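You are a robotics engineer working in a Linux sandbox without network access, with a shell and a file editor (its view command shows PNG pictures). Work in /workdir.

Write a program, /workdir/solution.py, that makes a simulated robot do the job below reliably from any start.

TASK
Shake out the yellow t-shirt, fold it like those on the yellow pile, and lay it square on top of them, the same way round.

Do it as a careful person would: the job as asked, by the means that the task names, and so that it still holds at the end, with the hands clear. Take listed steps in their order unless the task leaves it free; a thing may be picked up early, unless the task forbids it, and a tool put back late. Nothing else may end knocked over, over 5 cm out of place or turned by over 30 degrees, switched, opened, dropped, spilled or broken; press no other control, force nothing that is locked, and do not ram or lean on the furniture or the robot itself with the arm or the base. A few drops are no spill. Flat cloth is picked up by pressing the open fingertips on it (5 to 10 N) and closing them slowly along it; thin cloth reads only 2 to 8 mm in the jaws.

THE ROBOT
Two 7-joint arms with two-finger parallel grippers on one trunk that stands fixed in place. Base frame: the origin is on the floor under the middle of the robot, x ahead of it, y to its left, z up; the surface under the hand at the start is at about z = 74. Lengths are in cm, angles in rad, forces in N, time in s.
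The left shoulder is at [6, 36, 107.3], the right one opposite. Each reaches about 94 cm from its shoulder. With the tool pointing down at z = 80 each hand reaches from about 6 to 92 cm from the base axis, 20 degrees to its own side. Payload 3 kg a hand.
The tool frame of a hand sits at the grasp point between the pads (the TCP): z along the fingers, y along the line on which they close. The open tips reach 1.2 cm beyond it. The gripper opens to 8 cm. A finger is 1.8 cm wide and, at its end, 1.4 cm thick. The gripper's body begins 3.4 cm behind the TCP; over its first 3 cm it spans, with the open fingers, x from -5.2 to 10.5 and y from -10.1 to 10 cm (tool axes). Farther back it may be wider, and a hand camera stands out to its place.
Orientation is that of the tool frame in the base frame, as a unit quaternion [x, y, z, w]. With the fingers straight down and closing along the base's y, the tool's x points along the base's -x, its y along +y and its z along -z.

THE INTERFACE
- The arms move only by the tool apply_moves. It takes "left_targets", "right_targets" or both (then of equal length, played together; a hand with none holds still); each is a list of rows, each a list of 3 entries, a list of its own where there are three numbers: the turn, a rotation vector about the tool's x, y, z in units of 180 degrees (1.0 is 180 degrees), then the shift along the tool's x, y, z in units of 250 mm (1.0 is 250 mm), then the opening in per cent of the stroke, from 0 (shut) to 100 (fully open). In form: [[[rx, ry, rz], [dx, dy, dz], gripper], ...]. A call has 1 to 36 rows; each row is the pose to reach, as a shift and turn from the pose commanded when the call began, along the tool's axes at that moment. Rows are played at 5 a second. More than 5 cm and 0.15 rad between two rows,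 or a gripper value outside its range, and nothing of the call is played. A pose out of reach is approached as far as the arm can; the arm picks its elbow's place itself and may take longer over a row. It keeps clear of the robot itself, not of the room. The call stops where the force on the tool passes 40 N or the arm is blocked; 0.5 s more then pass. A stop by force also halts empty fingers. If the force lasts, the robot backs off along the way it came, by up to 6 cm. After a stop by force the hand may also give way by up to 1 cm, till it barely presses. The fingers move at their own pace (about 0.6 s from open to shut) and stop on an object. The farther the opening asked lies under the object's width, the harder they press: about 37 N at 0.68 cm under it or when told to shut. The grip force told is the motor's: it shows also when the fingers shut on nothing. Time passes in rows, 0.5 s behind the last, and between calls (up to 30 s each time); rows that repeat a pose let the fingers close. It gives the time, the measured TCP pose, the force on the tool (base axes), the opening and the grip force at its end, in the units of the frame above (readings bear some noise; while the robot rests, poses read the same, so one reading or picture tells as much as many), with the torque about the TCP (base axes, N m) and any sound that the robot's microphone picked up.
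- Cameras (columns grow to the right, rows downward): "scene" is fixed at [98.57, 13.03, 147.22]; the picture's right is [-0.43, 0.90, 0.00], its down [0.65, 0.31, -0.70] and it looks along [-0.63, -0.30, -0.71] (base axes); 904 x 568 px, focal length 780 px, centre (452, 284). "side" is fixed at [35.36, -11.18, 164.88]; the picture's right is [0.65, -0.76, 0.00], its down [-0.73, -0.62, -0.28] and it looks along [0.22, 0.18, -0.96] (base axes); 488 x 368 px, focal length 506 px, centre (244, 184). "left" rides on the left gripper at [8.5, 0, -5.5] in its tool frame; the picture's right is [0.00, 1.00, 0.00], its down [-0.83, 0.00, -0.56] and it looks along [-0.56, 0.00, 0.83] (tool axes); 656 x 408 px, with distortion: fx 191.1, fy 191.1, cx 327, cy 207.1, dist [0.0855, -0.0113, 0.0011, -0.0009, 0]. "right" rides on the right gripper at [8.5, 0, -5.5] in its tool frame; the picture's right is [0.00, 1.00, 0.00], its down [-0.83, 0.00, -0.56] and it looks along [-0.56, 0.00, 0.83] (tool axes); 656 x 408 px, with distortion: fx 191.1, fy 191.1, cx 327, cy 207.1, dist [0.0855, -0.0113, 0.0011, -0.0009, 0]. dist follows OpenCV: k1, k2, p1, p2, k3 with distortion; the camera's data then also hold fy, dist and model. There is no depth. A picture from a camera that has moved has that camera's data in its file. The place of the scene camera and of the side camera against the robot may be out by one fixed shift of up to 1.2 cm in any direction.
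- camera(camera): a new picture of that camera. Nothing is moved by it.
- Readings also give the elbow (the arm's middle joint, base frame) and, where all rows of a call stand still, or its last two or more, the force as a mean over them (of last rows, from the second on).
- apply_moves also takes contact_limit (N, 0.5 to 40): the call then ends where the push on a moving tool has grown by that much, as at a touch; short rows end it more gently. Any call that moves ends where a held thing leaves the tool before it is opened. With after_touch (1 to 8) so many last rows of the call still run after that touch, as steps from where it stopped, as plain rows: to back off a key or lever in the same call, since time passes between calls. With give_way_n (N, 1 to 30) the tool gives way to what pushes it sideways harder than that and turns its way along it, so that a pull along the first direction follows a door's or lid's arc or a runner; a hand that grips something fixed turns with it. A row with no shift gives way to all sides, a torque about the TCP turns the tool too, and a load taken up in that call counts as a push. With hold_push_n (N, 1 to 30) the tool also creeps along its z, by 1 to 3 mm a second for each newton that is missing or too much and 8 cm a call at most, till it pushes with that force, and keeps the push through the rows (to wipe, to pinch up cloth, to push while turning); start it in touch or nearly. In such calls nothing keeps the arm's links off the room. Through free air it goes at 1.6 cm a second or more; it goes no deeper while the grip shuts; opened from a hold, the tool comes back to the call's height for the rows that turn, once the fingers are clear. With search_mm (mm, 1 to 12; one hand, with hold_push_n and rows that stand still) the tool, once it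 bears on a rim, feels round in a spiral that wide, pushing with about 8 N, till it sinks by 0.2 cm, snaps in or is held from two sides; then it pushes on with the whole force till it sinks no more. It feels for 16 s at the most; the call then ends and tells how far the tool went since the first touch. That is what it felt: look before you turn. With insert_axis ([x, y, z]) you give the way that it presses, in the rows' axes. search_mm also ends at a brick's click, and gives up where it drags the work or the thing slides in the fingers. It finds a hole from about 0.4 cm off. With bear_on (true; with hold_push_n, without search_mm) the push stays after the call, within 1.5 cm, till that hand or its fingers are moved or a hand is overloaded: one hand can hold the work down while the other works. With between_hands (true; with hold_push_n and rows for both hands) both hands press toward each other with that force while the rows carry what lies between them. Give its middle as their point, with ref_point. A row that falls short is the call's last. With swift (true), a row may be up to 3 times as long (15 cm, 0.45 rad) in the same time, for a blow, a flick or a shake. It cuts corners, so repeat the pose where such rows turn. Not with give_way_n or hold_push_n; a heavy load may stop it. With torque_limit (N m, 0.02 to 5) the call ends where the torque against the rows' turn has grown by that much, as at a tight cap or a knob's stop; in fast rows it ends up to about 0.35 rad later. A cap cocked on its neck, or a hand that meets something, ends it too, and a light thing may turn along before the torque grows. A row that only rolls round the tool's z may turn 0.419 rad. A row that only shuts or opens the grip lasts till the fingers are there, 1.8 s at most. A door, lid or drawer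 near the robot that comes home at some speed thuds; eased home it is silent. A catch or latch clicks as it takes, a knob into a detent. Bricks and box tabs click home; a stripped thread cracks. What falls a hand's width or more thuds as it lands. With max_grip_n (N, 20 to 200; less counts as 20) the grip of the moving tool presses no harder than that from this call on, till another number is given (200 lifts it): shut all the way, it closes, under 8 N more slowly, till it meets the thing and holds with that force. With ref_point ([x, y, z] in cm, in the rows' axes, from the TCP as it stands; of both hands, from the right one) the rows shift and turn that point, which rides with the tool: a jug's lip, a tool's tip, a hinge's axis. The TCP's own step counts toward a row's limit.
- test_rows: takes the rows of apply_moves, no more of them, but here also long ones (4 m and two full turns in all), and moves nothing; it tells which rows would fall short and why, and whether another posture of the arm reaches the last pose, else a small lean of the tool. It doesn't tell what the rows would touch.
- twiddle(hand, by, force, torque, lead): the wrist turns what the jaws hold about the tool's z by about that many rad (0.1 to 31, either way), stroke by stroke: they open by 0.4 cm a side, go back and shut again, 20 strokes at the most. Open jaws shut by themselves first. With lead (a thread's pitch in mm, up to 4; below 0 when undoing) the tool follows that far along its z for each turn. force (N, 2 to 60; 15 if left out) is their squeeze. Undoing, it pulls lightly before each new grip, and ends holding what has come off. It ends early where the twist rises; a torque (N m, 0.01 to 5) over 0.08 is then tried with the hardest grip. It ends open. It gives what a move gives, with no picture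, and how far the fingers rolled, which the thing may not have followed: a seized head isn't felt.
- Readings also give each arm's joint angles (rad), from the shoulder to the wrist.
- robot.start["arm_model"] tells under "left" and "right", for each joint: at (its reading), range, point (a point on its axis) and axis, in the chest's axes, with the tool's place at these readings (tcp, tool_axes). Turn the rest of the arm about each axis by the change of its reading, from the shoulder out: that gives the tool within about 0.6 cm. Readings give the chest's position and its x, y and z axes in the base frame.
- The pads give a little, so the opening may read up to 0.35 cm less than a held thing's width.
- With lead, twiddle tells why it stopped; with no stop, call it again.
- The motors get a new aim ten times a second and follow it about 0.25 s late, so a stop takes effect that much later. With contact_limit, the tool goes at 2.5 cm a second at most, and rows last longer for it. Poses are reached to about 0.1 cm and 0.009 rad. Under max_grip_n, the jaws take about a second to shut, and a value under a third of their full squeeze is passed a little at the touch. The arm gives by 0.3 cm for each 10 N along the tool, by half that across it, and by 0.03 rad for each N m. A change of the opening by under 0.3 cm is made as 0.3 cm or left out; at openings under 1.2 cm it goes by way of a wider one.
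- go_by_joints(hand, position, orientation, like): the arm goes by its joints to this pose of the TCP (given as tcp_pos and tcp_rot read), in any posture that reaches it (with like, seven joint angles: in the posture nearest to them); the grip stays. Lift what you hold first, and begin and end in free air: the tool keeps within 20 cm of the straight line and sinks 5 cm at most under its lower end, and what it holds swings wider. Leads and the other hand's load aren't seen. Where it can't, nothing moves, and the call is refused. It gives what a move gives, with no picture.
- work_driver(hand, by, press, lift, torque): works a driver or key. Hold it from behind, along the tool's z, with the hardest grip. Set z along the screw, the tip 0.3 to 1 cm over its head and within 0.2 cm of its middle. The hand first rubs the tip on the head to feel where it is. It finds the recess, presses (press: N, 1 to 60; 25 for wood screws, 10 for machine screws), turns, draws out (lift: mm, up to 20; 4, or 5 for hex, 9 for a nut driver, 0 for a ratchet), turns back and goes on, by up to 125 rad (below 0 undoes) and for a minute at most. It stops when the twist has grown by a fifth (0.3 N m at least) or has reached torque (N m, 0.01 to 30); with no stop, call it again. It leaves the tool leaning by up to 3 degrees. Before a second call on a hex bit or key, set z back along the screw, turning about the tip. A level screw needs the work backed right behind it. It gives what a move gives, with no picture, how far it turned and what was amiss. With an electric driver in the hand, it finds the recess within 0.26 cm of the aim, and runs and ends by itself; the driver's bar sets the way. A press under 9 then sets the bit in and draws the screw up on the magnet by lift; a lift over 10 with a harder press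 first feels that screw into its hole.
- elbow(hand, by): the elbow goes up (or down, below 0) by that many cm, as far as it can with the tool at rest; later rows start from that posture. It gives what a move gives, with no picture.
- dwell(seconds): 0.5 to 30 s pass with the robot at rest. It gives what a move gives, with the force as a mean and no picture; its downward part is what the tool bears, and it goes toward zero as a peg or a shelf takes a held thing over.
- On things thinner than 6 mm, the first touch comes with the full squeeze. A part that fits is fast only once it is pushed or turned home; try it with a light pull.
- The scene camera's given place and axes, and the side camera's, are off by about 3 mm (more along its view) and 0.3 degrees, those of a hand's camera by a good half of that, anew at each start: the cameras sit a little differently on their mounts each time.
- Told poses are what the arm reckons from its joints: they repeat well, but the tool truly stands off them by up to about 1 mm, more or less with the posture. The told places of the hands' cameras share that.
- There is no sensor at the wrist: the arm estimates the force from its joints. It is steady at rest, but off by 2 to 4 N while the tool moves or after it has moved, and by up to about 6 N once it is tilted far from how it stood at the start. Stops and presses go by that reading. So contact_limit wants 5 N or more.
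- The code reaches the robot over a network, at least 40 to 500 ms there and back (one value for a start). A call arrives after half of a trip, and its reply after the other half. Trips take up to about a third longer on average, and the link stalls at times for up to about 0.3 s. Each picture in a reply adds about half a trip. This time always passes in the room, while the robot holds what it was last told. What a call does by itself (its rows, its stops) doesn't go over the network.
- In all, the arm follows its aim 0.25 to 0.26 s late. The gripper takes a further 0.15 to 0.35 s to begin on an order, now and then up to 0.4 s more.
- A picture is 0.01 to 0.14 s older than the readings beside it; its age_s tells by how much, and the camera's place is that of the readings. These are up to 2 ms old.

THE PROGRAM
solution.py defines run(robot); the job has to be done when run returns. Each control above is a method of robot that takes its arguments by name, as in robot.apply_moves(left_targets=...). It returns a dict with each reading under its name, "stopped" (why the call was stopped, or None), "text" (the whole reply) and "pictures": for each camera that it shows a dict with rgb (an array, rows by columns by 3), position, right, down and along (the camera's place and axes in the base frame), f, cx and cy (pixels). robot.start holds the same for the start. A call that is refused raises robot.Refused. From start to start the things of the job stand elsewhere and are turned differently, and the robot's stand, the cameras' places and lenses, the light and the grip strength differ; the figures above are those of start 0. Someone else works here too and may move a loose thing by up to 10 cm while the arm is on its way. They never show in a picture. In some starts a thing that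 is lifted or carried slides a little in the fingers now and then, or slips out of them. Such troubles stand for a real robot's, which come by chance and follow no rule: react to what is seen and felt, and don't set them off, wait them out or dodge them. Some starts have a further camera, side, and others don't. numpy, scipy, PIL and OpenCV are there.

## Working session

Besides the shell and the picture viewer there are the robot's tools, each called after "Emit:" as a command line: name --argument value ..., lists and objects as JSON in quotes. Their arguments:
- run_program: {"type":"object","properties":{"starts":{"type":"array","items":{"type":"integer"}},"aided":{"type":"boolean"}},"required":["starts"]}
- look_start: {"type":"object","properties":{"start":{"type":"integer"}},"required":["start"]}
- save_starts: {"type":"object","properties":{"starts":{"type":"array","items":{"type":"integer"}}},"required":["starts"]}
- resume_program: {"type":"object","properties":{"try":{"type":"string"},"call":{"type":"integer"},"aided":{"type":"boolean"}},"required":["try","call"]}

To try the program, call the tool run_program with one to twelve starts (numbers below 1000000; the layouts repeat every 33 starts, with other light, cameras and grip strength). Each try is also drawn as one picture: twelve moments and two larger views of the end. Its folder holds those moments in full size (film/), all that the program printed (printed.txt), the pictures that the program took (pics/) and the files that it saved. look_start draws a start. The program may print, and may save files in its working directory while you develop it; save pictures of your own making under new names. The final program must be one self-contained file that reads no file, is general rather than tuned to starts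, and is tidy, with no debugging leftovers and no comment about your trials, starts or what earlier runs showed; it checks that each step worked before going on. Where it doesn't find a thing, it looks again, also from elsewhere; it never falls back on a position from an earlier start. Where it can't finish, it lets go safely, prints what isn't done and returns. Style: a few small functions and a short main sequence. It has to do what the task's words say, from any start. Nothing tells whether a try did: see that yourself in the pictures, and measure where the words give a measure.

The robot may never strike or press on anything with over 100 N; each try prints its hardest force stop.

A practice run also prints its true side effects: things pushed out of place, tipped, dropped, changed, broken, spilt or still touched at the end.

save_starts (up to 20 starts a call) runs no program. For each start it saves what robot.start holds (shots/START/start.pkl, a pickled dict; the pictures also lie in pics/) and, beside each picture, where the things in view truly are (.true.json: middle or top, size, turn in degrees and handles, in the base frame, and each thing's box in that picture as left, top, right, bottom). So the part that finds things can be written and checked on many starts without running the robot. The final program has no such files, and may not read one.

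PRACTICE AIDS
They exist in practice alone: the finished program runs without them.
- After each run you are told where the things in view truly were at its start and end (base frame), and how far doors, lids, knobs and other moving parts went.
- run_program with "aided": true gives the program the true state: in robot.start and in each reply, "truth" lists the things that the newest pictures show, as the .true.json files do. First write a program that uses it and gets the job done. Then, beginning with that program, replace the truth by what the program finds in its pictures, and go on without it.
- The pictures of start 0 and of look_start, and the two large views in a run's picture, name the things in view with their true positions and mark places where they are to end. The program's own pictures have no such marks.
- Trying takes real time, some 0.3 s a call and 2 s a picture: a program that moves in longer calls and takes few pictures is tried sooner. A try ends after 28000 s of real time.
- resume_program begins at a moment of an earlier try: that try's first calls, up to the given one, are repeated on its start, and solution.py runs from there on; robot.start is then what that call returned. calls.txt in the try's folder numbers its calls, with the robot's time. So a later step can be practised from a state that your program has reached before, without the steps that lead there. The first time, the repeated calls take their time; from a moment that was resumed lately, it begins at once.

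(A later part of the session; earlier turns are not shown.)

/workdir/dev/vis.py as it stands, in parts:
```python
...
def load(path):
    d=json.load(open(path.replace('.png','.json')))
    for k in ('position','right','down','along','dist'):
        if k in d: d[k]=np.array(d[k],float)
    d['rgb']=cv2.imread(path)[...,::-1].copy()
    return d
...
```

```bash
cd /workdir; cat dev/p_fit.py dev/p_log.py dev/p_job.py
```

```text
# ---------------------------------------------------------------- the shirt's cut

# Half the outline of the flat shirt, as (sideways, down) from the back of the neck.
CUT = np.array([(0, 0), (5.7, -1), (15.2, 3.2), (27.3, 10.3), (21.7, 19.7), (17.7, 18.5), (17.6, 46.5), (0, 46.5)])
PARTS = ("collar", "shoulder", "sleeve", "cuff", "armpit", "side", "hem")


def outline():
    """Points along the whole outline, their outward normals, and the part and side of each."""
    points, normals, names = [], [], []
    for side in (1, -1):
        for part, a, b in zip(PARTS, CUT, CUT[1:]):
            count = int(np.linalg.norm(b - a) * 1.5)
            points += list((a + (b - a) * (np.arange(count)[:, None] + 0.5) / count) * [side, 1])
            normals += [-across(unit(b - a)) * [side, 1]] * count
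            names += [(part, side)] * count
    return np.array(points), np.array(normals), names


OUTLINE, NORMALS, NAMES = outline()


class Frame:
    """Where a garment lies: the back of its neck and the direction from there to its hem."""

    def __init__(self, neck, angle):
        self.neck, self.angle = np.array(neck, float), float(angle)
        self.down = heading(angle)
        self.sideways = across(self.down)

    def at(self, points):
        return self.neck + np.asarray(points, float) @ [self.sideways, self.down]

    def local(self, points):
        return (points - self.neck) @ np.transpose([self.sideways, self.down])


def sample(field, points):
    return ndimage.map_coordinates(field, ((points - MAP_ORIGIN) / CELL).T, order=1, mode="nearest")


def edge_distance(mask):
    """Distance to the mask's edge, negative inside."""
    return CELL * np.where(mask, 0.5 - ndimage.distance_transform_edt(mask), ndimage.distance_transform_edt(~mask) - 0.5)


def fit_shirt(mask):
    """The frame in which most of the flat outline lies on the mask's edge, and the share of each part that does."""
    coarse, reach = cv2.GaussianBlur(mask[::2, ::2].astype(np.float32), (0, 0), 0.8), 64
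    inner = OUTLINE - [0, 22]
    best = (-np.inf, None)
    for angle in np.radians(np.arange(0, 360, 4)):
        frame, kernel = Frame((0, 0), angle), np.zeros((2 * reach + 1,) * 2, np.float32)
        for sign in (1, -1):
            np.add.at(kernel, tuple(np.round(frame.at(inner + 0.9 * sign * NORMALS) / (2 * CELL)).astype(int).T + reach), -sign)
        score = cv2.filter2D(coarse, -1, kernel, borderType=cv2.BORDER_CONSTANT)
        cell = np.unravel_index(score.argmax(), score.shape)
        if score[cell] > best[0]:
            best = score[cell], np.r_[MAP_ORIGIN + 2 * CELL * np.array(cell) - 22 * frame.down, angle]
    distance = edge_distance(mask)
    frame = settle(distance, Frame(best[1][:2], best[1][2]), OUTLINE)
    on_edge = (sample(distance, frame.at(OUTLINE - 1.3 * NORMALS)) < 0) & (sample(distance, frame.at(OUTLINE + 1.3 * NORMALS)) > 0)
    return frame, {name: np.mean([hit for hit, n in zip(on_edge, NAMES) if n == name]) for name in set(NAMES)}


def settle(distance, frame, points):
    """The nearby frame that puts these points of the outline on the cloth's edge."""
    middle = points.mean(0)
    placed = lambda p: Frame(p[:2] - Frame((0, 0), p[2]).at(middle), p[2])
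    return placed(optimize.least_squares(lambda p: sample(distance, placed(p).at(points)), np.r_[frame.at(middle), frame.angle],
                                         loss="arctan", f_scale=0.8, x_scale=[1, 1, 0.05]).x)


def spot_on(mask, frame, point):
    """Where that point of the cut lies, going by the edges around it."""
    near = OUTLINE[np.linalg.norm(OUTLINE - point, axis=1) < 17]
    return settle(edge_distance(mask), frame, near).at(point)
import time, pickle  #DEV
_T0 = time.time(); _LOG = open("log.txt", "w"); _N = [0]; _TRUTH = [None]; _ROBOT = [None]  #DEV
def log(*a):  #DEV
    print(*a, file=_LOG, flush=True)  #DEV
def _r(v): return np.round(np.asarray(v, float), 1).tolist()  #DEV
def log_move(arms, rows, options):  #DEV
    _N[0] += 1; r = arms.reply  #DEV
    log(f"[{_N[0]}] t={r['t']:.1f} w={time.time()-_T0:.0f} n={len(rows)} g{arms.least_gap(rows):.0f}", *options, *[f"{h[0]}:{_r(r[h+'_tcp_pos'])} y{arms.pose[h][3]:.2f} L{arms.pose[h][4]:.2f},{arms.pose[h][5]:.2f} F{_r(r[h+'_contact_force'])} o{r[h+'_opening']} q{_r(r[h+'_joint angles'])[0:7:2]}" + (f" MISS {arms.miss(h, rows[-1]):.1f}" if arms.miss(h, rows[-1]) > 1.5 else "") for h in rows[0]], "STOP " + r["stopped"][:90] if r["stopped"] else "")  #DEV
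    if not r["stopped"] and "hold_push_n" not in options and any(arms.miss(h, rows[-1]) > 1.5 for h in rows[0]): log(r["text"][-500:])  #DEV
def log_look(arms, camera, reply):  #DEV
    _N[0] += 1; s = ""  #DEV
    for t in reply.get("truth") or []:  #DEV
        if t["name"] == "yellow t-shirt":  #DEV
            _TRUTH[0] = t; s = f"own {t['own_corners']} neck {t['neck']} open {t['lies_open']} top {t['top_z']}" + str({k: v for k, v in t.items() if k not in ('own_corners', 'neck', 'lies_open', 'top_z', 'name', 'centre', 'corners', 'box')})  #DEV
    p = reply["pictures"][camera]  #DEV
    cv2.imwrite(f"c{_N[0]:03d}_{camera}.png", p["rgb"][..., ::-1])  #DEV
    import json; json.dump({**{k: np.asarray(v).tolist() for k, v in p.items() if k != "rgb"}, "truth": _TRUTH[0] if s else None}, open(f"c{_N[0]:03d}_{camera}.json", "w"))  #DEV
    log(f"[{_N[0]}] look {camera}", s)  #DEV

class Site: pass

def make_site(px, py):
    site = Site(); site.pile = np.array([px, py])
    site.edge = px - 25
    site.y = py + 50
    site.x = max(site.edge + 18, 46)
    site.fold = max(site.edge + 3, 44)
    return site

def watch_pose(xy, z=TABLE + 42, tilt=-0.2):
    return to(xy, z, 0.0, (tilt, 0), 100)

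def park(site, hand):
    return to((42, (site.y if SIDE[hand] * site.y > 0 else 0) + SIDE[hand] * 48), 112, 0.0, (0, 0))

def cloth_in(site, picture, z=TABLE + 0.3):
    view = top_view(picture, z)
    zone = (GRID[..., Y] > site.pile[1] + 14) & (GRID[..., Y] < site.pile[1] + 86) & (GRID[..., X] > site.edge)
    return blobs(yellow(view) & zone, 30)[0]

def survey(arms, site):
    arms.move({h: [watch_pose((site.edge + 24, site.y + SIDE[h] * 18))] for h in HANDS}, speed=50)
    return [arms.picture(h) for h in HANDS]

def see(arms, site, z=TABLE + 0.3):
    pics = survey(arms, site)
    return cloth_in(site, pics[0], z) & cloth_in(site, pics[1], z)

def show_fit(frame, parts):
    log("fit", _r(frame.neck), round(np.degrees(wrap(frame.angle)), 1), {p: (round(float(parts[p, 1]), 1), round(float(parts[p, -1]), 1)) for p in PARTS})

def ways(*pairs):
    return {h: [p[h] for p in pairs] for h in HANDS}

class Pair:
    """Both hands as they hold an edge of the cloth between them."""

    def __init__(self, arms, width=None, angle=None):
        line = (arms.pose["left"] - arms.pose["right"])[:2]
        self.angle = angle_of(line) if angle is None else angle
        self.width = np.linalg.norm(line) if width is None else width
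        self.yaw = {h: arms.pose[h][YAW] for h in HANDS}
        self.spread = 0.3 if self.width < 25 else 0.0

    def at(self, x, y, height, skew=0.0, drag=0.0):
        half = np.sqrt(self.width ** 2 - skew ** 2) / 2
        return {h: to((x, y + SIDE[h] * half), TABLE + height + SIDE[h] * skew / 2, self.yaw[h] + np.pi / 2 - self.angle,
                      (-drag, -SIDE[h] * self.spread)) for h in HANDS}

def shake(arms):
    arms.move({h: [to(z=arms.pose[h][Z] + dz) for dz in (11, 11, -1, -1, 11, 11, -1, 0)] for h in arms.holding}, speed=65)

def trail(arms, site):
    start, end = np.array([site.x, site.y - 16]), np.array([site.x, site.y + 26])
    arms.move({"right": [park(site, "right")], "left": [to(z=TABLE + 20)]})
    arms.move({"left": [to(start, TABLE + 62, 0.0, (0, 0))]})
    shake(arms)
    arms.move({"left": [to(z=TABLE + 58), to(end, TABLE + 20, lean=(0, 0))]})
    arms.move({"right": [watch_pose(start + [-4, -4], TABLE + 34)]}, speed=50)
    spot, axis = tip_toward(places(cloth_in(site, arms.picture("right"), TABLE + 0.5)), unit(start - end))
    length = np.linalg.norm(spot - end) + 0.5 * 20
    log("tail", spot, axis, "length", length)
    return spot, axis, length

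def diagonal(arms, site, length):
    pair = Pair(arms, min(length, 54))
    far, near = min(site.edge + 46, 84), max(site.edge + 6, 36)
    arms.move(ways({"left": to(), "right": to(z=TABLE + 12)}, pair.at(far, site.y, 42), pair.at(far, site.y, 42), pair.at(far, site.y, 34), pair.at(near, site.y, 3)))
    let_go(arms, ["right"])
    arms.move({"right": [watch_pose((near + 14, site.y - 10))]}, speed=50)
    mask = cloth_in(site, arms.picture("right"))
    frame, parts = fit_shirt(mask); show_fit(frame, parts)
    return mask, frame, parts

HALF = 10.75
def pass1(arms, site, mask, frame):
    side = np.sign(frame.local(arms.pose["left"][:2])[0])
    spot = spot_on(mask, frame, (side * HALF, 2.6))
    pinch(arms, plan_pinch(arms, {"right": spot}, frame.sideways, turn=wrap(np.pi / 2 - frame.angle)))
    pair = Pair(arms, 43.6)
    x = max(35, site.edge - 3)
    arms.move(ways({h: to(z=TABLE + 12) for h in HANDS}, pair.at(x + 28, site.y, 50, 8)))
    shake(arms)
    arms.move(ways(*[pair.at(x + 47, site.y, 46, 8)] * 3, pair.at(x + 47, site.y, 41, 8), pair.at(x, site.y, 2.5)))
    let_go(arms, HANDS)

def lay_and_fold(arms, pair, x, y, length, width, skew=0.0):
    far = x + length - width + 12
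    arms.move(ways(*[pair.at(far, y, length + 4, skew)] * 3, pair.at(far, y, length, skew), pair.at(x - 0.62 * width, y, 0.68 * width)))
    arms.picture("side")
    arc = [(-0.28, 0.86), (0.14, 0.9), (0.52, 0.78), (0.8, 0.5)]
    arms.move(ways(*[pair.at(x + s * width, y, z * width) for s, z in arc], pair.at(x + width - 1, y, 3)), speed=15)
    let_go(arms, HANDS, width=35)

def fold_sides(arms, site, mask, frame):
    side = np.sign(frame.sideways[0])
    spots = {"right": spot_on(mask, frame, (side * HALF, 2.6)), "left": spot_on(mask, frame, (side * HALF, 45.1))}
    log("spots", spots, [frame.local(p) for p in spots.values()])
    pinch(arms, plan_pinch(arms, spots, frame.sideways))
    pair = Pair(arms, 43.0)
    arms.move(ways({h: to(z=TABLE + 12) for h in HANDS}, pair.at(site.fold + 20, site.y, 46, 3)))
    shake(arms)
    lay_and_fold(arms, pair, site.fold, site.y, 38, 21.5, 3)

def box_of(mask, toward):
    """The frame at the middle of the box's end that lies in that direction, and the box's width and length."""
    corners = cv2.boxPoints(cv2.minAreaRect(places(mask).astype(np.float32)))
    down = min((corners[i] - corners[i - 1] for i in range(4)), key=lambda side: unit(side) @ toward)
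    local = Frame((0, 0), angle_of(down)).local(places(mask))
    low, high = local.min(0), local.max(0)
    return Frame(Frame((0, 0), angle_of(down)).at(((low[0] + high[0]) / 2, low[1])), angle_of(down)), *(high - low)

def snap(mask, frame, u, inset):
    line = frame.at([(u, v) for v in np.arange(-3, 10, 0.1)])
    return line[np.argmax(sample(edge_distance(mask), line) < 0)] + inset * frame.down

def fold_in_half(arms, site, mask):
    frame, width, length = box_of(mask, np.array([0, -1.0]))
    spots = {h: snap(mask, frame, -SIDE[h] * 8.5, 2.0) for h in HANDS}
    log("strip", frame.neck, frame.angle, width, length, spots)
    poses = plan_pinch(arms, spots, frame.down, turn=np.pi / 2)
    log(poses, clearance(poses))
    pinch(arms, poses)
    pair = Pair(arms)
    y = np.clip(0, site.pile[1] + 38, site.pile[1] + 60)
    mid = (spots["left"] + spots["right"]) / 2
    arms.move({h: [to(z=TABLE + 8), to(arms.pose[h][:2] + 18 * frame.down, TABLE + 40), to(z=TABLE + 52)] for h in HANDS})
    arms.picture("scene")
    arms.move(ways(pair.at(site.fold + 22, y, 52)))
    arms.picture("scene")
    x, L, W = site.fold, 44.5, 21.5
    far = x + L - W + 8
    arms.move(ways(*[pair.at(far, y, L + 4)] * 3, pair.at(far, y, L), pair.at(x - 0.62 * W, y, 0.68 * W)))
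    arms.picture("side")
    arc = [(-0.28, 0.86), (0.14, 0.9), (0.52, 0.78), (0.8, 0.5)]
    arms.move(ways(*[pair.at(x + s * W, y, z * W, drag=max(0, 0.45 * s)) for s, z in arc], pair.at(x + W - 0.5, y, 3.5, drag=0.45)), speed=15)
    arms.picture("scene")
    let_go(arms, HANDS, width=35)
```

```bash
cd /workdir; cat dev/p_end.py dev/f1.py dev/f5.py dev/mk.sh dev/last.sh dev/fake.py dev/tv.py
```

```text
class Pair2:
    """Both hands as they hold an edge of the cloth between them."""

    def __init__(self, arms, width=None):
        line = (arms.pose["left"] - arms.pose["right"])[:2]
        self.width = np.linalg.norm(line) if width is None else width
        self.angle, self.middle = angle_of(line), arms.pose["right"][:2] + line / 2
        self.yaw = {h: arms.pose[h][YAW] - self.angle for h in HANDS}
        self.lean = {h: np.array([arms.pose[h][LEAN] @ d for d in (heading(self.angle), across(heading(self.angle)))]) for h in HANDS}

    def at(self, xy, height, angle=np.pi / 2, skew=0.0, drag=0.0):
        half, line = np.sqrt(self.width ** 2 - skew ** 2) / 2, heading(angle)
        return {h: to(xy + SIDE[h] * half * line, TABLE + height + SIDE[h] * skew / 2, self.yaw[h] + angle,
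                      (self.lean[h] + [0, drag]) @ [line, across(line)]) for h in HANDS}


def edge_along(mask, start, direction):
    line = start + np.outer(np.arange(0, 40, 0.1), direction)
    return line[np.argmax(sample(edge_distance(mask), line) > 0)]


ARCH = [(0.12, 0.5), (0.3, 0.8), (0.5, 0.88), (0.68, 0.7), (0.86, 0.36), (1, 0)]

def arch(start, end, low=2.5):
    span = np.linalg.norm(end - start) / 2
    return [to(start + s * (end - start), TABLE + 1.5 + s * (low - 1.5) + z * span) for s, z in ARCH]


def fold_flap(arms, mask, frame, line, cuff=(23.4, 14.3), along=True, width=35):
    side = np.sign(frame.sideways[0])
    held = {"left": np.array(cuff) * [side, 1], "right": np.array([16.2 * side, 45.0])}
    spots = {h: spot_on(mask, frame, held[h]) for h in HANDS}
    jaws = {"left": frame.at((-5.6 * side, 9.4)) - frame.neck if along else frame.sideways, "right": frame.down if along else frame.sideways}
    pinch(arms, plan_pinch(arms, spots, jaws), width)
    ends = {h: spots[h] - 2 * (abs(held[h][0]) - line) * side * frame.sideways for h in HANDS}
    arms.move({h: arch(spots[h], ends[h]) for h in HANDS}, speed=15)
    let_go(arms, HANDS, width=width)


def corner_spots(mask, frame, length, inset):
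    """The two spots at the frame's end, inside its corners."""
    spots = {}
    for h in HANDS:
        out = frame.sideways * np.sign(frame.sideways[0]) * SIDE[h]
        side = edge_along(mask, frame.at((0, 6)), out) - inset[0] * out
        spots[h] = edge_along(mask, side, -frame.down) + inset[1] * frame.down
    return spots


def half_fold(arms, mask, width=40, along=True):
    frame, breadth, length = box_of(mask, np.array([0, -1.0]))
    spots = corner_spots(mask, frame, length, (1.8, 1.5))
    poses = plan_pinch(arms, spots, frame.down if along else frame.sideways)
    log("strip", frame.neck, frame.angle, breadth, length, spots, clearance(poses))
    pinch(arms, poses, width)
    arms.move({h: arch(spots[h], spots[h] + (length - 5.5) * frame.down, 3.0) for h in HANDS}, speed=18)
    let_go(arms, HANDS, width=width)


def transfer(arms, mask, pile, width=50, along=True):
    frame, breadth, length = box_of(mask, np.array([0, 1.0]))
    spots = corner_spots(mask, frame, length, (1.8, 2.0))
    poses = plan_pinch(arms, spots, frame.down if along else frame.sideways, turn=np.pi / 2)
    log("packet", frame.neck, frame.angle, breadth, length, spots, clearance(poses))
    pinch(arms, poses, width, height=1.2)
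    pair = Pair2(arms)
    top = pair.middle + 16 * frame.down
    arms.move(ways(pair.at(pair.middle + 5 * frame.down, 11, pair.angle), pair.at(top, 25, pair.angle), pair.at(top, 32, pair.angle)))
    arms.picture("scene")
    near = pile - [12.2, 0]
    arms.move(ways(*[pair.at(top + (near - top) * s, 32, pair.angle + (np.pi / 2 - pair.angle) * s) for s in np.linspace(0, 1, 7)[1:]]))
    arms.picture("scene")
    arms.move(ways(*[pair.at(near, 30)] * 3, pair.at(near, 4 + 21), pair.at(near + [20.5, 0], 4 + 3.5)), speed=15)
    arms.picture("scene")
    let_go(arms, HANDS, width=35)
def run(robot):
    arms = Arms(robot)
    site = make_site(*[t for t in robot.start["truth"] if t["name"].startswith("folded")][0]["centre"][:2])
    try:
        spot, axis = tip_toward(places(see(arms, site, TABLE + 0.5)), unit([-0.6, 1]), 2.5)
        for i in range(3):
            pinch(arms, plan_pinch(arms, {"left": spot}, across(axis)))
            spot, axis, length = trail(arms, site)
            if length > 49 and i > 0:
                break
            let_go(arms, ["left"])
            arms.move({"right": [park(site, "right")]}, speed=50)
        pinch(arms, plan_pinch(arms, {"right": spot}, across(axis)))
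        mask, frame, parts = diagonal(arms, site, length)
        pass1(arms, site, mask, frame)
        mask = see(arms, site); frame, parts = fit_shirt(mask); show_fit(frame, parts)
        fold_sides(arms, site, mask, frame)
        see(arms, site)
    except Setback as e:
        log("SETBACK", e); print("SETBACK", e)


def run(robot):
    arms = Arms(robot)
    site = make_site(61, -48.3)
    try:
        mask = cloth_in(site, arms.picture("left"), TABLE + 0.8) & cloth_in(site, robot.start["pictures"]["right"], TABLE + 0.8)
        frame, width, length = box_of(mask, np.array([0, -1.0]))
        middle = frame.at((0, length / 2))
        spots = {h: middle - SIDE[h] * 6.3 * frame.sideways for h in HANDS}
        poses = {}
        for h, yaw, tilt in (("left", -np.pi, 0.36), ("right", 0, 0.36)):
            lean = np.array([-SIDE[h] * tilt, 0])
            poses[h] = np.r_[np.r_[spots[h], TABLE] - TIP * finger_axis(lean), yaw, lean, 0]
        log(poses, clearance(poses))
        pinch(arms, poses, 75, push=10)
        pair = Pair2(arms)
        top = pair.middle - 14 * frame.down
        arms.move(ways(pair.at(pair.middle - 5 * frame.down, 12, pair.angle), pair.at(top, 25, pair.angle), pair.at(top, 27, pair.angle)))
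        arms.picture("scene")
        goal, floor = np.array([56, -18.0]), 0
        far = goal + [13, 0]
        arms.move(ways(*[pair.at(top + (far - top) * s, floor + 27, pair.angle + (np.pi / 2 - pair.angle) * s) for s in np.linspace(0, 1, 7)[1:]]))
        arms.picture("scene")
        arms.move(ways(*[pair.at(far, floor + 25)] * 2, pair.at(far, floor + 22), pair.at(goal - [10, 0], floor + 2.5)), speed=15)
        let_go(arms, HANDS, width=50)
        arms.move({"left": [park(site, "left")], "right": [watch_pose((52, -18), TABLE + 34)]}, speed=50)
        arms.picture("right")
        arms.picture("scene")
    except Setback as e:
        log("SETBACK", e); print("SETBACK", e)
cd /workdir; cat dev/p_core.py dev/p_fit.py dev/p_log.py dev/p_job.py "$@" > solution.py; python3 -m py_compile solution.py; date
cd /workdir; date; d=$(ls -d runs/* | tail -1); echo $d; sed 's/own \[\[.*neck/neck/' $d/log.txt | cut -c1-200 | grep -E "${G:-.}"; tail -1 $d/calls.txt; python3 dev/show.py - ${1:-3}
"""A kinematic stand-in for the robot, to catch crashes and clearance/reach problems before a real try."""
import pickle, numpy as np, json, glob
from scipy.spatial.transform import Rotation as Rot
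class Fake:
    class Refused(Exception): pass
    def __init__(s, n):
        s.start=pickle.load(open(f'/workdir/shots/{n}/start.pkl','rb'))
        th={}
        for f in glob.glob(f'/workdir/shots/{n}/pics/*.true.json'):
            for t in json.load(open(f))['things']: th[(t['name'],tuple(t['centre']))]=t
        s.start['truth']=sorted(th.values(),key=lambda t:-t['centre'][2])
        s.r=dict(s.start)
    def apply_moves(s, **kw):
        r=dict(s.r); n=0
        for h in ('left','right'):
            rows=kw.get(h+'_targets')
            if rows is None: continue
            assert 1<=len(rows)<=36
            k=3 if kw.get('swift') else 1
            prev=(Rot.identity(),np.zeros(3))
            for rv,d,g in rows:
                q=Rot.from_rotvec(np.array(rv)*np.pi); d=np.array(d)*25
                assert np.linalg.norm(d-prev[1])<=5*k and (prev[0].inv()*q).magnitude()<=0.15*k and 0<=g<=100,(h,d-prev[1],(prev[0].inv()*q).magnitude())
                prev=(q,d)
            R=Rot.from_quat(r[h+'_tcp_rot'])
            r[h+'_tcp_pos']=(np.array(r[h+'_tcp_pos'])+R.apply(d)).tolist(); r[h+'_tcp_rot']=(R*q).as_quat().tolist()
            if 'hold_push_n' in kw: r[h+'_tcp_pos'][2]=75.4
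            r[h+'_opening']=max(0.3,g*0.08); n=len(rows)
        r['t']+=n*0.2+0.8; r['stopped']=None
        s.r=r; return r
    def camera(s,camera): return {'pictures':{camera:s.start['pictures'][camera]},'truth':s.start['truth']}
"""tv.py out cols file... : top views centred on the shirt, with true key points"""
import sys; sys.path.insert(0,'/workdir/dev')
from vis import *; from mont import montage
import os
out,cols=sys.argv[1],int(sys.argv[2])
hx,hy,res=[float(v) for v in os.environ.get('BOX','32,38,0.2').split(',')]
ims=[];fs=sys.argv[3:]
for f in fs:
    p=load(f); t=p.get('truth')
    if 'C' in os.environ: c=[float(v) for v in os.environ['C'].split(',')]
    elif t: c=t['centre']
    else:
        big=top(p,74.3,20,110,-30,70,0.5,False).astype(float); b,g,r=np.moveaxis(big,-1,0)
        m=((r-b>0.3*(r+b)+4)&(g>0.55*r)&(g<0.95*r)).astype(np.uint8)
        n,lab,st,ce=cv2.connectedComponentsWithStats(m)
        ok=[i for i in range(1,n) if st[i,4]>400]
        i=min(ok,key=lambda i:ce[i][0]) if ok else 0
        c=[110-ce[i][1]*0.5,70-ce[i][0]*0.5]
    x1,y1=round(c[0]+hx),round(c[1]+hy)
    im=top(p,z=float(os.environ.get('Z',74.3)),x0=x1-2*hx,x1=x1,y0=y1-2*hy,y1=y1,res=res)
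    if t and not os.environ.get('NOT'):
        for q,col in zip(t['own_corners']+[t['neck']],[(0,0,255),(255,0,255),(255,0,0),(255,255,0),(0,0,0)]):
            cv2.circle(im,(int((y1-q[1])/res),int((x1-q[0])/res)),3,col,-1)
    ims.append(im)
cv2.imwrite(out,montage(ims,cols,labels=[f.split('runs/')[-1].replace('start','').replace('.png','') for f in fs]))
```

```bash
cd /workdir; ls runs | tr '\n' ' '; echo; python3 - <<'E'
import json,glob
for f in sorted(glob.glob('shots/0/pics/*.true.json'))[:2]:
    d=json.load(open(f)); print(f)
    for t in d['things']: print(t)
E
cat runs/019_start3/log.txt | cut -c1-900; ls runs/019_start3
```

```text
003_start0 004_start0 005_start0 005_start11 005_start28 005_start6 006_start0 006_start1 006_start10 006_start17 006_start19 006_start2 006_start24 006_start25 006_start3 006_start31 006_start4 006_start7 007_start0 008_start0 009_start0 010_start0 011_start0 012_start0 013_start0 014_start0 015_start0 015_start17 015_start3 015_start7 016_start3 017_start3 018_start0 019_start3 
shots/0/pics/000_left.true.json
{'name': 'yellow t-shirt', 'centre': [57.6, 2.6, 77.0], 'corners': [[49.0, 12.8, 75.5], [55.8, -7.8, 75.3], [68.6, -1.8, 74.6], [58.4, 12.7, 74.9]], 'top_z': 82.8, 'own_corners': [[50.0, 5.3, 74.2], [56.3, -0.1, 74.5], [55.8, -5.8, 74.1], [52.8, 11.9, 74.1]], 'lies_open': 0.18, 'neck': [67.3, -0.6, 74.9], 'box': [35, -16, 265, 155]}
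{'name': 'folded yellow t-shirt', 'centre': [56.0, -43.3, 77.1], 'size': [21.5, 24.4, 2.1], 'yaw': -89.0, 'tilt': 0, 'foot_top_z': [76.1, 78.1]}
{'name': 'folded yellow t-shirt', 'centre': [56.8, -42.8, 75.0], 'size': [21.5, 24.4, 2.1], 'yaw': -91.0, 'tilt': 0, 'foot_top_z': [73.8, 76.2]}
{'name': 'eaves frame', 'centre': [63.0, 54.0, 74.5], 'size': [18.8, 12.2, 1.0], 'yaw': -90.0, 'tilt': 0, 'foot_top_z': [74.0, 75.0], 'box': [469, 48, 683, 157]}
{'name': 'potted nerve plant', 'centre': [39.0, 46.5, 77.3], 'size': [3.8, 3.8, 6.7], 'yaw': -90.0, 'tilt': 0, 'foot_top_z': [74.0, 80.7]}
{'name': 'glasshouse roof', 'centre': [49.0, 54.0, 77.3], 'size': [14.4, 7.8, 6.7], 'yaw': -90.0, 'tilt': 0, 'foot_top_z': [74.0, 80.7], 'box': [564, -17, 684, 5]}
shots/0/pics/000_right.true.json
{'name': 'yellow t-shirt', 'centre': [57.6, 2.6, 77.0], 'corners': [[49.0, 12.8, 75.5], [55.8, -7.8, 75.3], [68.6, -1.8, 74.6], [58.4, 12.7, 74.9]], 'top_z': 82.8, 'own_corners': [[50.0, 5.3, 74.2], [56.3, -0.1, 74.5], [55.8, -5.8, 74.1], [52.8, 11.9, 74.1]], 'lies_open': 0.18, 'neck': [67.3, -0.6, 74.9], 'box': [408, 116, 548, 213]}
{'name': 'folded yellow t-shirt', 'centre': [56.0, -43.3, 77.1], 'size': [21.5, 24.4, 2.1], 'yaw': -89.0, 'tilt': 0, 'foot_top_z': [76.1, 78.1], 'box': [163, 96, 299, 214]}
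{'name': 'folded yellow t-shirt', 'centre': [56.8, -42.8, 75.0], 'size': [21.5, 24.4, 2.1], 'yaw': -91.0, 'tilt': 0, 'foot_top_z': [73.8, 76.2], 'box': [280, 109, 301, 209]}
{'name': 'eaves frame', 'centre': [63.0, 54.0, 74.5], 'size': [18.8, 12.2, 1.0], 'yaw': -90.0, 'tilt': 0, 'foot_top_z': [74.0, 75.0], 'box': [632, 167, 681, 214]}
{'name': 'potted nerve plant', 'centre': [39.0, 46.5, 77.3], 'size': [3.8, 3.8, 6.7], 'yaw': -90.0, 'tilt': 0, 'foot_top_z': [74.0, 80.7]}
{'name': 'glasshouse roof', 'centre': [49.0, 54.0, 77.3], 'size': [14.4, 7.8, 6.7], 'yaw': -90.0, 'tilt': 0, 'foot_top_z': [74.0, 80.7]}
[1] look left own [[63.0, 23.9, 75.0], [48.4, 23.5, 74.2], [57.8, -8.6, 74.1], [57.9, -13.5, 74.3]] neck [55.0, -22.6, 74.2] open 0.59 top 77.3{}
{'left': array([61.34772927,  0.74999996, 75.12307619, -3.14159265, -0.36      ,
        0.        ,  0.        ]), 'right': array([47.90227111,  0.74999941, 75.12307619,  0.        ,  0.36      ,
        0.        ,  0.        ])} 2.910310190869154
[2] t=128.1 w=4 n=8 g4 swift l:[61.3, 0.7, 84.2] y-3.14 L-0.37,-0.03 F[0.1, 1.0, 0.5] o5.98 q[0.5, -0.0, 0.2, -2.7] r:[48.0, 0.7, 84.1] y0.00 L0.40,0.04 F[0.7, 0.7, 0.1] o6.02 q[0.3, 0.3, -1.2, 1.8] 
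[3] t=129.4 w=10 n=3 g4 l:[61.3, 0.8, 76.0] y-3.14 L-0.37,-0.03 F[-1.7, 1.7, 0.7] o5.98 q[0.5, 0.0, 0.2, -2.8] r:[48.1, 0.8, 76.1] y0.00 L0.40,0.04 F[-0.8, 1.1, 4.7] o6.02 q[0.4, 0.2, -1.5, 2.0] 
[4] t=140.2 w=85 n=11 g5 hold_push_n l:[61.3, 0.8, 75.8] y-3.14 L-0.37,-0.04 F[-2.1, 3.5, 10.7] o0.51 q[0.5, 0.0, 0.2, -2.8] r:[48.3, 0.9, 76.0] y-0.00 L0.40,0.04 F[-0.5, -0.7, 10.5] o0.61 q[0.4, 0.2, -1.5, 2.0] 
[5] t=142.4 w=104 n=8 g4 l:[61.0, -13.3, 100.3] y-3.14 L-0.29,-0.11 F[-0.7, 2.3, 1.1] o0.48 q[0.6, 0.1, 0.2, -2.5] r:[48.3, -13.3, 100.5] y-0.00 L0.40,0.04 F[1.5, 1.8, -1.3] o0.61 q[0.2, 0.3, -0.2, 0.7] 
[6] look scene own [[60.6, -11.1, 77.9], [49.0, -11.4, 77.9], [55.4, -13.2, 87.9], [63.4, -12.9, 82.2]] neck [53.9, -14.9, 76.9] open 0.13 top 101.5{}
[7] t=145.7 w=135 n=12 g6 l:[68.8, -11.6, 100.4] y-1.56 L0.04,-0.37 F[-1.3, 0.7, -0.1] o0.45 q[0.7, -0.1, 0.5, -1.2] r:[69.1, -24.6, 100.3] y1.57 L-0.04,0.40 F[0.5, 0.8, 0.4] o0.54 q[0.3, -0.3, 0.6, -1.8] 
[8] look scene own [[67.5, -12.4, 77.7], [68.1, -23.8, 77.6], [69.4, -17.2, 87.5], [69.5, -9.7, 82.0]] neck [71.4, -18.9, 76.7] open 0.12 top 101.4{}
[9] t=149.3 w=173 n=14 g9 l:[45.8, -11.4, 76.2] y-1.56 L0.04,-0.37 F[1.5, 0.3, 9.3] o0.45 q[0.8, 0.1, 0.8, -1.5] r:[46.2, -24.6, 76.4] y1.57 L-0.04,0.40 F[4.5, 1.7, 13.7] o0.54 q[0.4, -0.1, 1.2, -2.5] 
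[10] t=152.5 w=201 n=3 g9 l:[45.6, -11.5, 84.0] y-1.56 L0.04,-0.37 F[-0.5, 0.2, 1.8] o4.06 q[0.8, 0.1, 0.7, -1.3] r:[46.0, -24.6, 84.0] y1.57 L-0.04,0.40 F[1.5, 2.5, 2.3] o4.03 q[0.4, -0.2, 0.9, -2.2] 
[11] t=154.6 w=202 n=7 g15 swift l:[42.2, 49.7, 111.6] y0.00 L0.00,0.00 F[-0.7, 1.5, -0.5] o4.06 q[0.1, -0.4, -0.2, -0.2] r:[52.1, -18.2, 107.5] y0.00 L-0.20,0.00 F[0.4, -2.3, -1.3] o8.0 q[0.4, -0.1, 0.1, 0.3] 
[12] look right own [[60.5, -11.6, 75.5], [64.9, -24.5, 75.4], [58.7, -17.6, 75.0], [61.7, -7.7, 74.4]] neck [67.8, -18.5, 74.3] open 0.33 top 78.3{}
[13] look scene own [[60.5, -11.6, 75.5], [64.9, -24.5, 75.4], [58.7, -17.6, 75.0], [61.7, -7.7, 74.4]] neck [67.8, -18.5, 74.3] open 0.33 top 78.3{}
c001_left.json
c001_left.png
c006_scene.json
c006_scene.png
c008_scene.json
c008_scene.png
c012_right.json
c012_right.png
c013_scene.json
c013_scene.png
calls.txt
film
film.png
log.txt
pics
printed.txt
solution.py
```

View /workdir/start0/pics/000_scene.png

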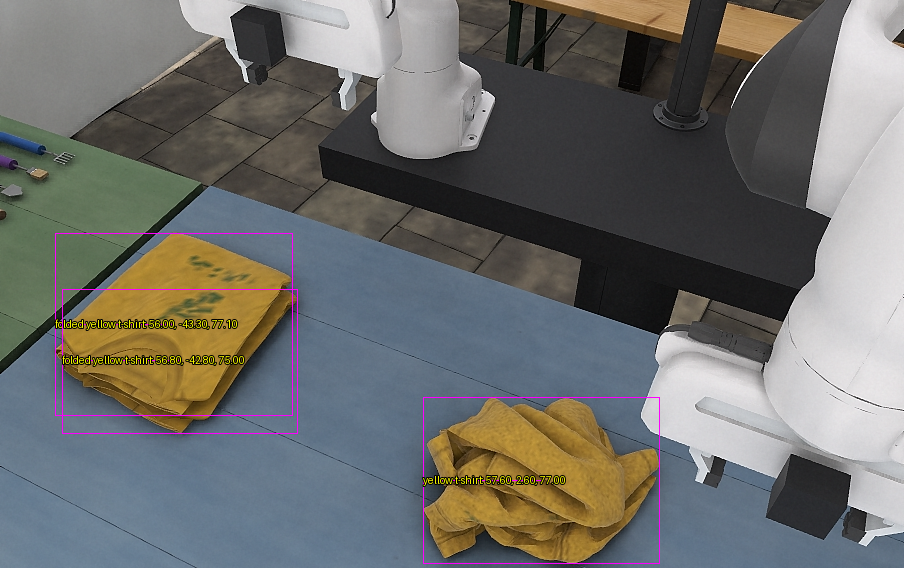

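```bash
cd /workdir; BOX=30,36,0.14 python3 dev/tv.py viz/a.png 2 runs/019_start3/c001_left.png runs/019_start3/c012_right.png $(ls runs/015_start0/c*_left.png | tail -2); cat runs/015_start0/log.txt | sed 's/own \[\[.*neck/neck/' | cut -c1-190; cat dev/vis.py
```

```text
[1] t=1.2 w=1 n=2 swift l:[55.0, 24.6, 116.0] y0.00 L0.20 F[-0.3, -2.0, 2.6] o7.99 q[0.1, 0.1, 0.0, 0.2] r:[55.0, -11.4, 116.0] y0.00 L0.20 F[2.9, -0.5, -0.4] o7.99 q[0.2, 0.3, 0.1, 0.4] 
[2] look left neck [67.3, -0.6, 74.9] open 0.18 top 82.8{}
[3] look right neck [67.3, -0.6, 74.9] open 0.18 top 82.8{}
[4] t=4.8 w=6 n=4 swift l:[51.7, 12.0, 84.2] y-0.79 L0.00 F[0.4, 0.9, 0.8] o4.36 q[0.3, 0.2, -0.1, -0.2] 
[5] t=6.4 w=10 n=3 l:[51.7, 12.0, 76.0] y-0.79 L0.00 F[0.2, 0.4, 2.1] o4.36 q[0.3, 0.1, -0.2, -0.1] 
[6] t=10.8 w=45 n=11 hold_push_n l:[51.9, 11.9, 75.4] y-0.79 L0.00 F[-1.7, -1.2, 5.6] o0.43 q[0.3, 0.1, -0.2, -0.2] 
[7] t=13.6 w=80 n=9 r:[42.0, -48.0, 112.0] y0.00 L0.00 F[1.2, 1.2, -0.3] o7.99 q[-0.1, -0.2, -0.1, -0.2] l:[51.8, 12.0, 93.8] y-0.79 L0.00 F[0.1, 0.2, 2.0] o0.43 q[0.2, 0.2, -0.0, -0.3] 
[8] t=16.8 w=122 n=11 l:[49.0, -9.3, 135.8] y0.00 L0.14 F[-1.4, 1.0, -0.3] o0.43 q[0.5, 0.4, -0.1, 0.9] 
[9] t=19.3 w=145 n=8 swift l:[49.1, -9.4, 135.7] y0.00 L0.14 F[1.2, 1.6, -0.5] o0.43 q[0.5, 0.4, -0.1, 0.9] 
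[10] t=23.0 w=176 n=13 l:[48.9, 32.7, 93.8] y0.00 L0.00 F[-0.6, -1.1, -0.5] o0.41 q[0.1, -0.0, -0.0, 0.1] 
[11] t=24.9 w=191 n=4 swift r:[45.0, -13.2, 108.0] y0.00 L0.20 F[1.1, 0.0, -0.2] o7.99 q[0.2, 0.3, 0.2, 0.4] 
[12] look right neck [51.0, 25.1, 74.2] open 0.28 top 95.6{}
tail [47.57968565 -0.58585148] [-0.28984282 -0.95707426] length 43.316140258642314
[13] t=27.9 w=218 n=3 l:[48.9, 32.6, 101.8] y0.00 L0.00 F[-0.4, 1.7, 2.0] o3.62 q[0.1, -0.0, -0.0, 0.1] 
[14] t=29.9 w=223 n=4 swift r:[41.9, -48.0, 112.0] y0.00 L0.00 F[0.8, -0.3, 1.0] o7.99 q[-0.1, -0.2, -0.1, -0.2] 
[15] t=31.9 w=225 n=5 swift l:[47.5, -0.5, 83.9] y-1.86 L0.00 F[-1.1, 0.0, 1.6] o4.43 q[0.5, 0.3, -0.2, -1.0] 
[16] t=33.5 w=229 n=3 l:[47.5, -0.5, 75.8] y-1.86 L0.00 F[-0.4, 2.0, 1.5] o4.43 q[0.5, 0.2, -0.3, -1.0] 
[17] t=38.0 w=258 n=11 hold_push_n l:[47.5, -0.6, 75.4] y-1.86 L0.00 F[-0.2, -0.9, 5.8] o0.36 q[0.5, 0.2, -0.3, -1.0] 
[18] t=39.9 w=273 n=4 r:[42.0, -48.0, 112.0] y0.00 L0.00 F[2.6, 0.2, 1.0] o7.99 q[-0.1, -0.2, -0.1, -0.2] l:[47.5, -0.6, 93.7] y-1.86 L0.00 F[3.0, 0.5, 0.1] o0.36 q[0.4, 0.3, -0.1, -1.1] 
[19] t=43.9 w=301 n=15 l:[48.9, -9.5, 135.7] y0.00 L0.14 F[0.0, -0.9, 0.9] o0.34 q[0.6, 0.3, -0.1, 0.9] 
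[20] t=46.6 w=320 n=8 swift l:[48.8, -9.5, 135.7] y0.00 L0.14 F[0.0, -0.2, 0.9] o0.32 q[0.6, 0.3, -0.1, 0.9] 
[21] t=50.2 w=342 n=13 l:[48.8, 32.6, 93.8] y0.00 L0.00 F[0.0, -1.9, -0.1] o0.32 q[0.2, -0.1, -0.0, 0.1] 
[22] t=52.8 w=355 n=4 swift r:[45.0, -13.3, 108.0] y0.00 L0.20 F[0.8, -1.8, 1.2] o7.99 q[0.2, 0.3, 0.2, 0.4] 
[23] look right neck [47.2, 3.3, 74.2] open 0.35 top 94.3{}
tail [ 47.55009466 -10.62646524] [ 0.34995267 -0.93676738] length 53.35071874043237
[24] t=55.9 w=371 n=5 swift r:[47.6, -10.7, 84.3] y1.93 L0.00 F[1.4, 0.1, 2.2] o4.37 q[0.2, 0.3, -0.2, -1.3] 
[25] t=58.3 w=382 n=3 r:[47.6, -10.7, 76.0] y1.93 L0.00 F[2.2, -0.1, 1.3] o4.37 q[0.3, 0.2, -0.3, -1.2] 
[26] t=62.9 w=405 n=11 hold_push_n r:[47.6, -10.7, 75.4] y1.93 L0.00 F[1.1, -1.6, 6.8] o0.34 q[0.3, 0.2, -0.3, -1.1] 
[27] t=69.3 w=449 n=26 l:[36.8, 33.3, 76.9] y0.03 L0.06 F[0.7, -0.1, 2.1] o0.32 q[0.2, -0.1, 0.1, 0.0] r:[37.0, -20.0, 76.8] y1.96 L0.00 F[2.4, -0.4, 1.1] o0.34 q[0.3, 0.1, -0.4, -1.2] 
[28] t=71.6 w=466 n=3 r:[37.0, -20.0, 84.8] y1.96 L0.00 F[2.3, -1.8, 0.9] o3.65 q[0.0, 0.5, 0.1, -1.6] 
[29] t=73.6 w=480 n=5 swift r:[51.0, -3.4, 115.8] y0.00 L0.20 F[0.6, -1.0, 0.8] o7.99 q[0.0, 0.6, 0.1, 0.6] 
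[30] look right neck [57.4, -6.8, 74.2] open 0.64 top 77.3{}
fit [56.7, -6.5] 139.3 {'collar': (1.0, 1.0), 'shoulder': (1.0, 1.0), 'sleeve': (0.7, 1.0), 'cuff': (0.0, 0.9), 'armpit': (0.0, 0.8), 'side': (0.0, 0.7), 'hem': (0.0, 0.0)}
[31] t=77.4 w=502 n=6 swift r:[61.7, 3.1, 84.0] y2.43 L0.00 F[1.0, 0.2, -0.1] o4.39 q[0.0, 0.7, -0.6, -1.5] 
[32] t=79.0 w=512 n=3 r:[61.6, 3.2, 75.8] y2.43 L0.00 F[1.7, -0.5, 1.3] o4.39 q[0.1, 0.6, -0.7, -1.4] 
[33] t=83.4 w=537 n=11 hold_push_n r:[61.7, 3.2, 75.4] y2.43 L0.00 F[0.0, 0.5, 7.3] o0.32 q[0.1, 0.6, -0.7, -1.4] 
[34] t=87.2 w=566 n=14 l:[62.8, 27.9, 127.9] y-0.65 L0.00 F[0.6, -2.5, 0.4] o0.29 q[0.4, -0.2, 0.0, -0.5] r:[62.9, -14.5, 119.8] y1.74 L0.00 F[1.0, 2.8, 2.2] o0.32 q[-0.3, 0.8, -0.1, -1.3] 
[35] t=90.9 w=590 n=8 swift r:[63.0, -14.6, 119.7] y1.74 L0.00 F[1.0, 2.2, 1.4] o0.32 q[-0.3, 0.8, -0.1, -1.3] l:[62.9, 27.8, 128.0] y-0.65 L0.00 F[0.9, -5.0, -0.8] o0.31 q[0.3, -0.2, 0.0, -
[36] t=96.7 w=628 n=24 l:[35.0, 28.4, 76.4] y-0.65 L0.10 F[0.7, -2.5, 2.5] o0.29 q[0.4, -0.1, 0.2, -0.6] r:[35.1, -15.3, 76.2] y1.74 L0.00 F[1.7, 2.9, 2.1] o0.32 q[0.1, 0.3, -1.0, -0.4] 
[37] t=99.5 w=646 n=3 l:[34.8, 28.5, 84.4] y-0.65 L0.18 F[1.6, 0.6, 1.2] o3.58 q[0.5, -0.3, -0.1, -0.3] r:[35.0, -15.2, 84.1] y1.74 L0.00 F[-0.2, 0.4, -0.5] o3.62 q[-0.4, 1.1, 0.1, -1.2] 
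[38] t=102.5 w=649 n=5 swift l:[54.8, 24.7, 115.9] y0.00 L0.20 F[0.3, -0.9, 1.1] o7.99 q[0.4, -0.2, 0.0, 0.2] r:[54.9, -11.2, 115.7] y0.00 L0.20 F[0.8, -1.3, 0.1] o7.99 q[-0.6, 1.1, -0.0, 0.
[39] look left neck [41.4, -15.3, 74.2] open 0.65 top 77.8{}
[40] look right neck [41.4, -15.3, 74.2] open 0.65 top 77.8{}
fit [41.0, -15.7] 88.0 {'collar': (0.1, 0.6), 'shoulder': (0.0, 1.0), 'sleeve': (0.0, 1.0), 'cuff': (0.0, 0.9), 'armpit': (0.0, 0.8), 'side': (0.0, 0.7), 'hem': (0.2, 0.0)}
spots {'right': array([ 52.10887608, -12.91509172]), 'left': array([53.38992358, 22.45726138])} [array([-11.02215135,   3.21808588]), array([-11.06841715,  38.6135984 ])]
[41] t=106.8 w=657 n=4 swift r:[52.0, -13.0, 83.8] y1.54 L0.00 F[1.8, -0.3, 0.2] o4.41 q[-0.5, 0.9, -0.7, -0.6] l:[53.3, 22.4, 84.0] y-1.61 L0.00 F[-0.3, -0.2, 0.2] o4.39 q[0.4, -0.1, 0.1, -
[42] t=108.4 w=660 n=3 r:[52.0, -12.9, 75.7] y1.54 L0.00 F[0.1, -0.8, 2.0] o4.41 q[-0.3, 0.7, -0.9, -0.4] l:[53.4, 22.5, 75.9] y-1.61 L0.00 F[0.6, -0.6, 2.3] o4.39 q[0.4, -0.1, 0.2, -1.4] 
[43] t=113.8 w=699 n=11 hold_push_n r:[52.1, -12.9, 75.4] y1.54 L0.00 F[0.4, -0.9, 7.8] o0.34 q[-0.3, 0.7, -0.9, -0.4] l:[53.4, 22.5, 75.7] y-1.61 L0.00 F[-1.0, -0.5, 7.0] o0.49 q[0.4, -0.1,
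[44] t=117.1 w=728 n=11 l:[63.8, 27.3, 121.5] y-1.57 L0.00 F[0.7, -12.0, -1.4] o0.47 q[0.3, -0.2, 0.0, -1.4] r:[63.8, -13.9, 118.4] y1.58 L0.00 F[-0.5, 11.5, 1.7] o0.34 q[-0.6, 1.2, -0.3, -1
[45] t=120.3 w=752 n=8 swift r:[63.8, -14.0, 118.4] y1.58 L0.00 F[1.6, 11.9, 1.9] o0.34 q[-0.6, 1.2, -0.4, -1.0] l:[63.8, 27.4, 121.4] y-1.57 L0.00 F[1.6, -12.9, -0.2] o0.47 q[0.3, -0.2, 0.0
[46] t=125.0 w=787 n=18 l:[30.8, 27.7, 88.7] y-1.57 L0.36 F[1.1, -17.9, 1.7] o0.45 q[0.4, -0.1, -0.0, -1.2] r:[30.8, -14.3, 88.5] y1.58 L0.06 F[1.4, 16.5, 1.3] o0.34 q[-1.5, 2.1, -0.6, -0.4]
[47] look side neck [31.5, -15.1, 79.5] open 0.45 top 89.1{}
[48] t=130.1 w=825 n=16 l:[64.5, 27.6, 77.2] y-1.57 L0.00 F[0.2, -13.3, 1.4] o0.45 q[0.3, -0.2, 0.2, -1.6] r:[64.4, -14.2, 77.1] y1.58 L0.00 F[1.0, 13.1, 1.5] o0.34 q[-0.3, 0.7, -0.8, -0.7] 
[49] t=133.0 w=846 n=3 l:[64.4, 28.2, 84.9] y-1.57 L0.00 F[1.2, -0.7, 1.2] o2.84 q[0.3, -0.2, 0.1, -1.5] r:[64.5, -14.9, 84.7] y1.58 L0.00 F[2.3, -0.7, 1.3] o2.84 q[-0.4, 0.8, -0.7, -0.8] 
[50] t=134.9 w=849 n=4 swift l:[54.9, 24.5, 115.8] y0.00 L0.20 F[-0.7, -0.5, 1.7] o7.99 q[0.5, -0.3, 0.0, 0.2] r:[55.0, -11.1, 115.7] y0.00 L0.20 F[2.3, 0.6, -0.5] o7.96 q[-0.4, 0.9, 0.0, 0.
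[51] look left neck [59.8, -12.6, 74.2] open 0.57 top 77.7{}
[52] look right neck [59.8, -12.6, 74.2] open 0.57 top 77.7{}
import json, cv2, numpy as np
def load(path):
    d=json.load(open(path.replace('.png','.json')))
    for k in ('position','right','down','along','dist'):
        if k in d: d[k]=np.array(d[k],float)
    d['rgb']=cv2.imread(path)[...,::-1].copy()
    return d
def project(p,P):
    q=P-p['position']
    z=q@p['along']; zz=np.maximum(z,1e-3)
    x=(q@p['right'])/zz; y=(q@p['down'])/zz
    r2=x*x+y*y
    ok=(z>1)&(r2<4.0)
    if 'dist' in p:
        k1,k2,p1,p2,k3=p['dist']
        s=1+k1*r2+k2*r2**2+k3*r2**3
        x,y=x*s+2*p1*x*y+p2*(r2+2*x*x), y*s+p1*(r2+2*y*y)+2*p2*x*y
    return np.where(ok,p['f']*x+p['cx'],-99),np.where(ok,p.get('fy',p['f'])*y+p['cy'],-99)
def top(p,z=74.3,x0=10,x1=130,y0=-70,y1=90,res=0.2,grid=True):
    xs=np.arange(x1,x0,-res); ys=np.arange(y1,y0,-res)
    X,Y=np.meshgrid(xs,ys,indexing='ij')
    u,v=project(p,np.dstack([X,Y,np.full_like(X,z)]))
    im=cv2.remap(p['rgb'],u.astype(np.float32),v.astype(np.float32),cv2.INTER_CUBIC)[...,::-1].copy()
    if grid:
        for x in range(int(np.ceil(x0/10))*10,int(x1),10):
            r=int((x1-x)/res); cv2.putText(im,str(x),(0,r+4),0,0.4,(255,255,255),1)
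            for y in range(int(np.ceil(y0/10))*10,int(y1),10):
                cv2.drawMarker(im,(int((y1-y)/res),r),(255,255,255),cv2.MARKER_CROSS,5,1)
        for y in range(int(np.ceil(y0/10))*10,int(y1),10):
            cv2.putText(im,str(y),(int((y1-y)/res)-8,im.shape[0]-4),0,0.4,(255,255,255),1)
    return im
```

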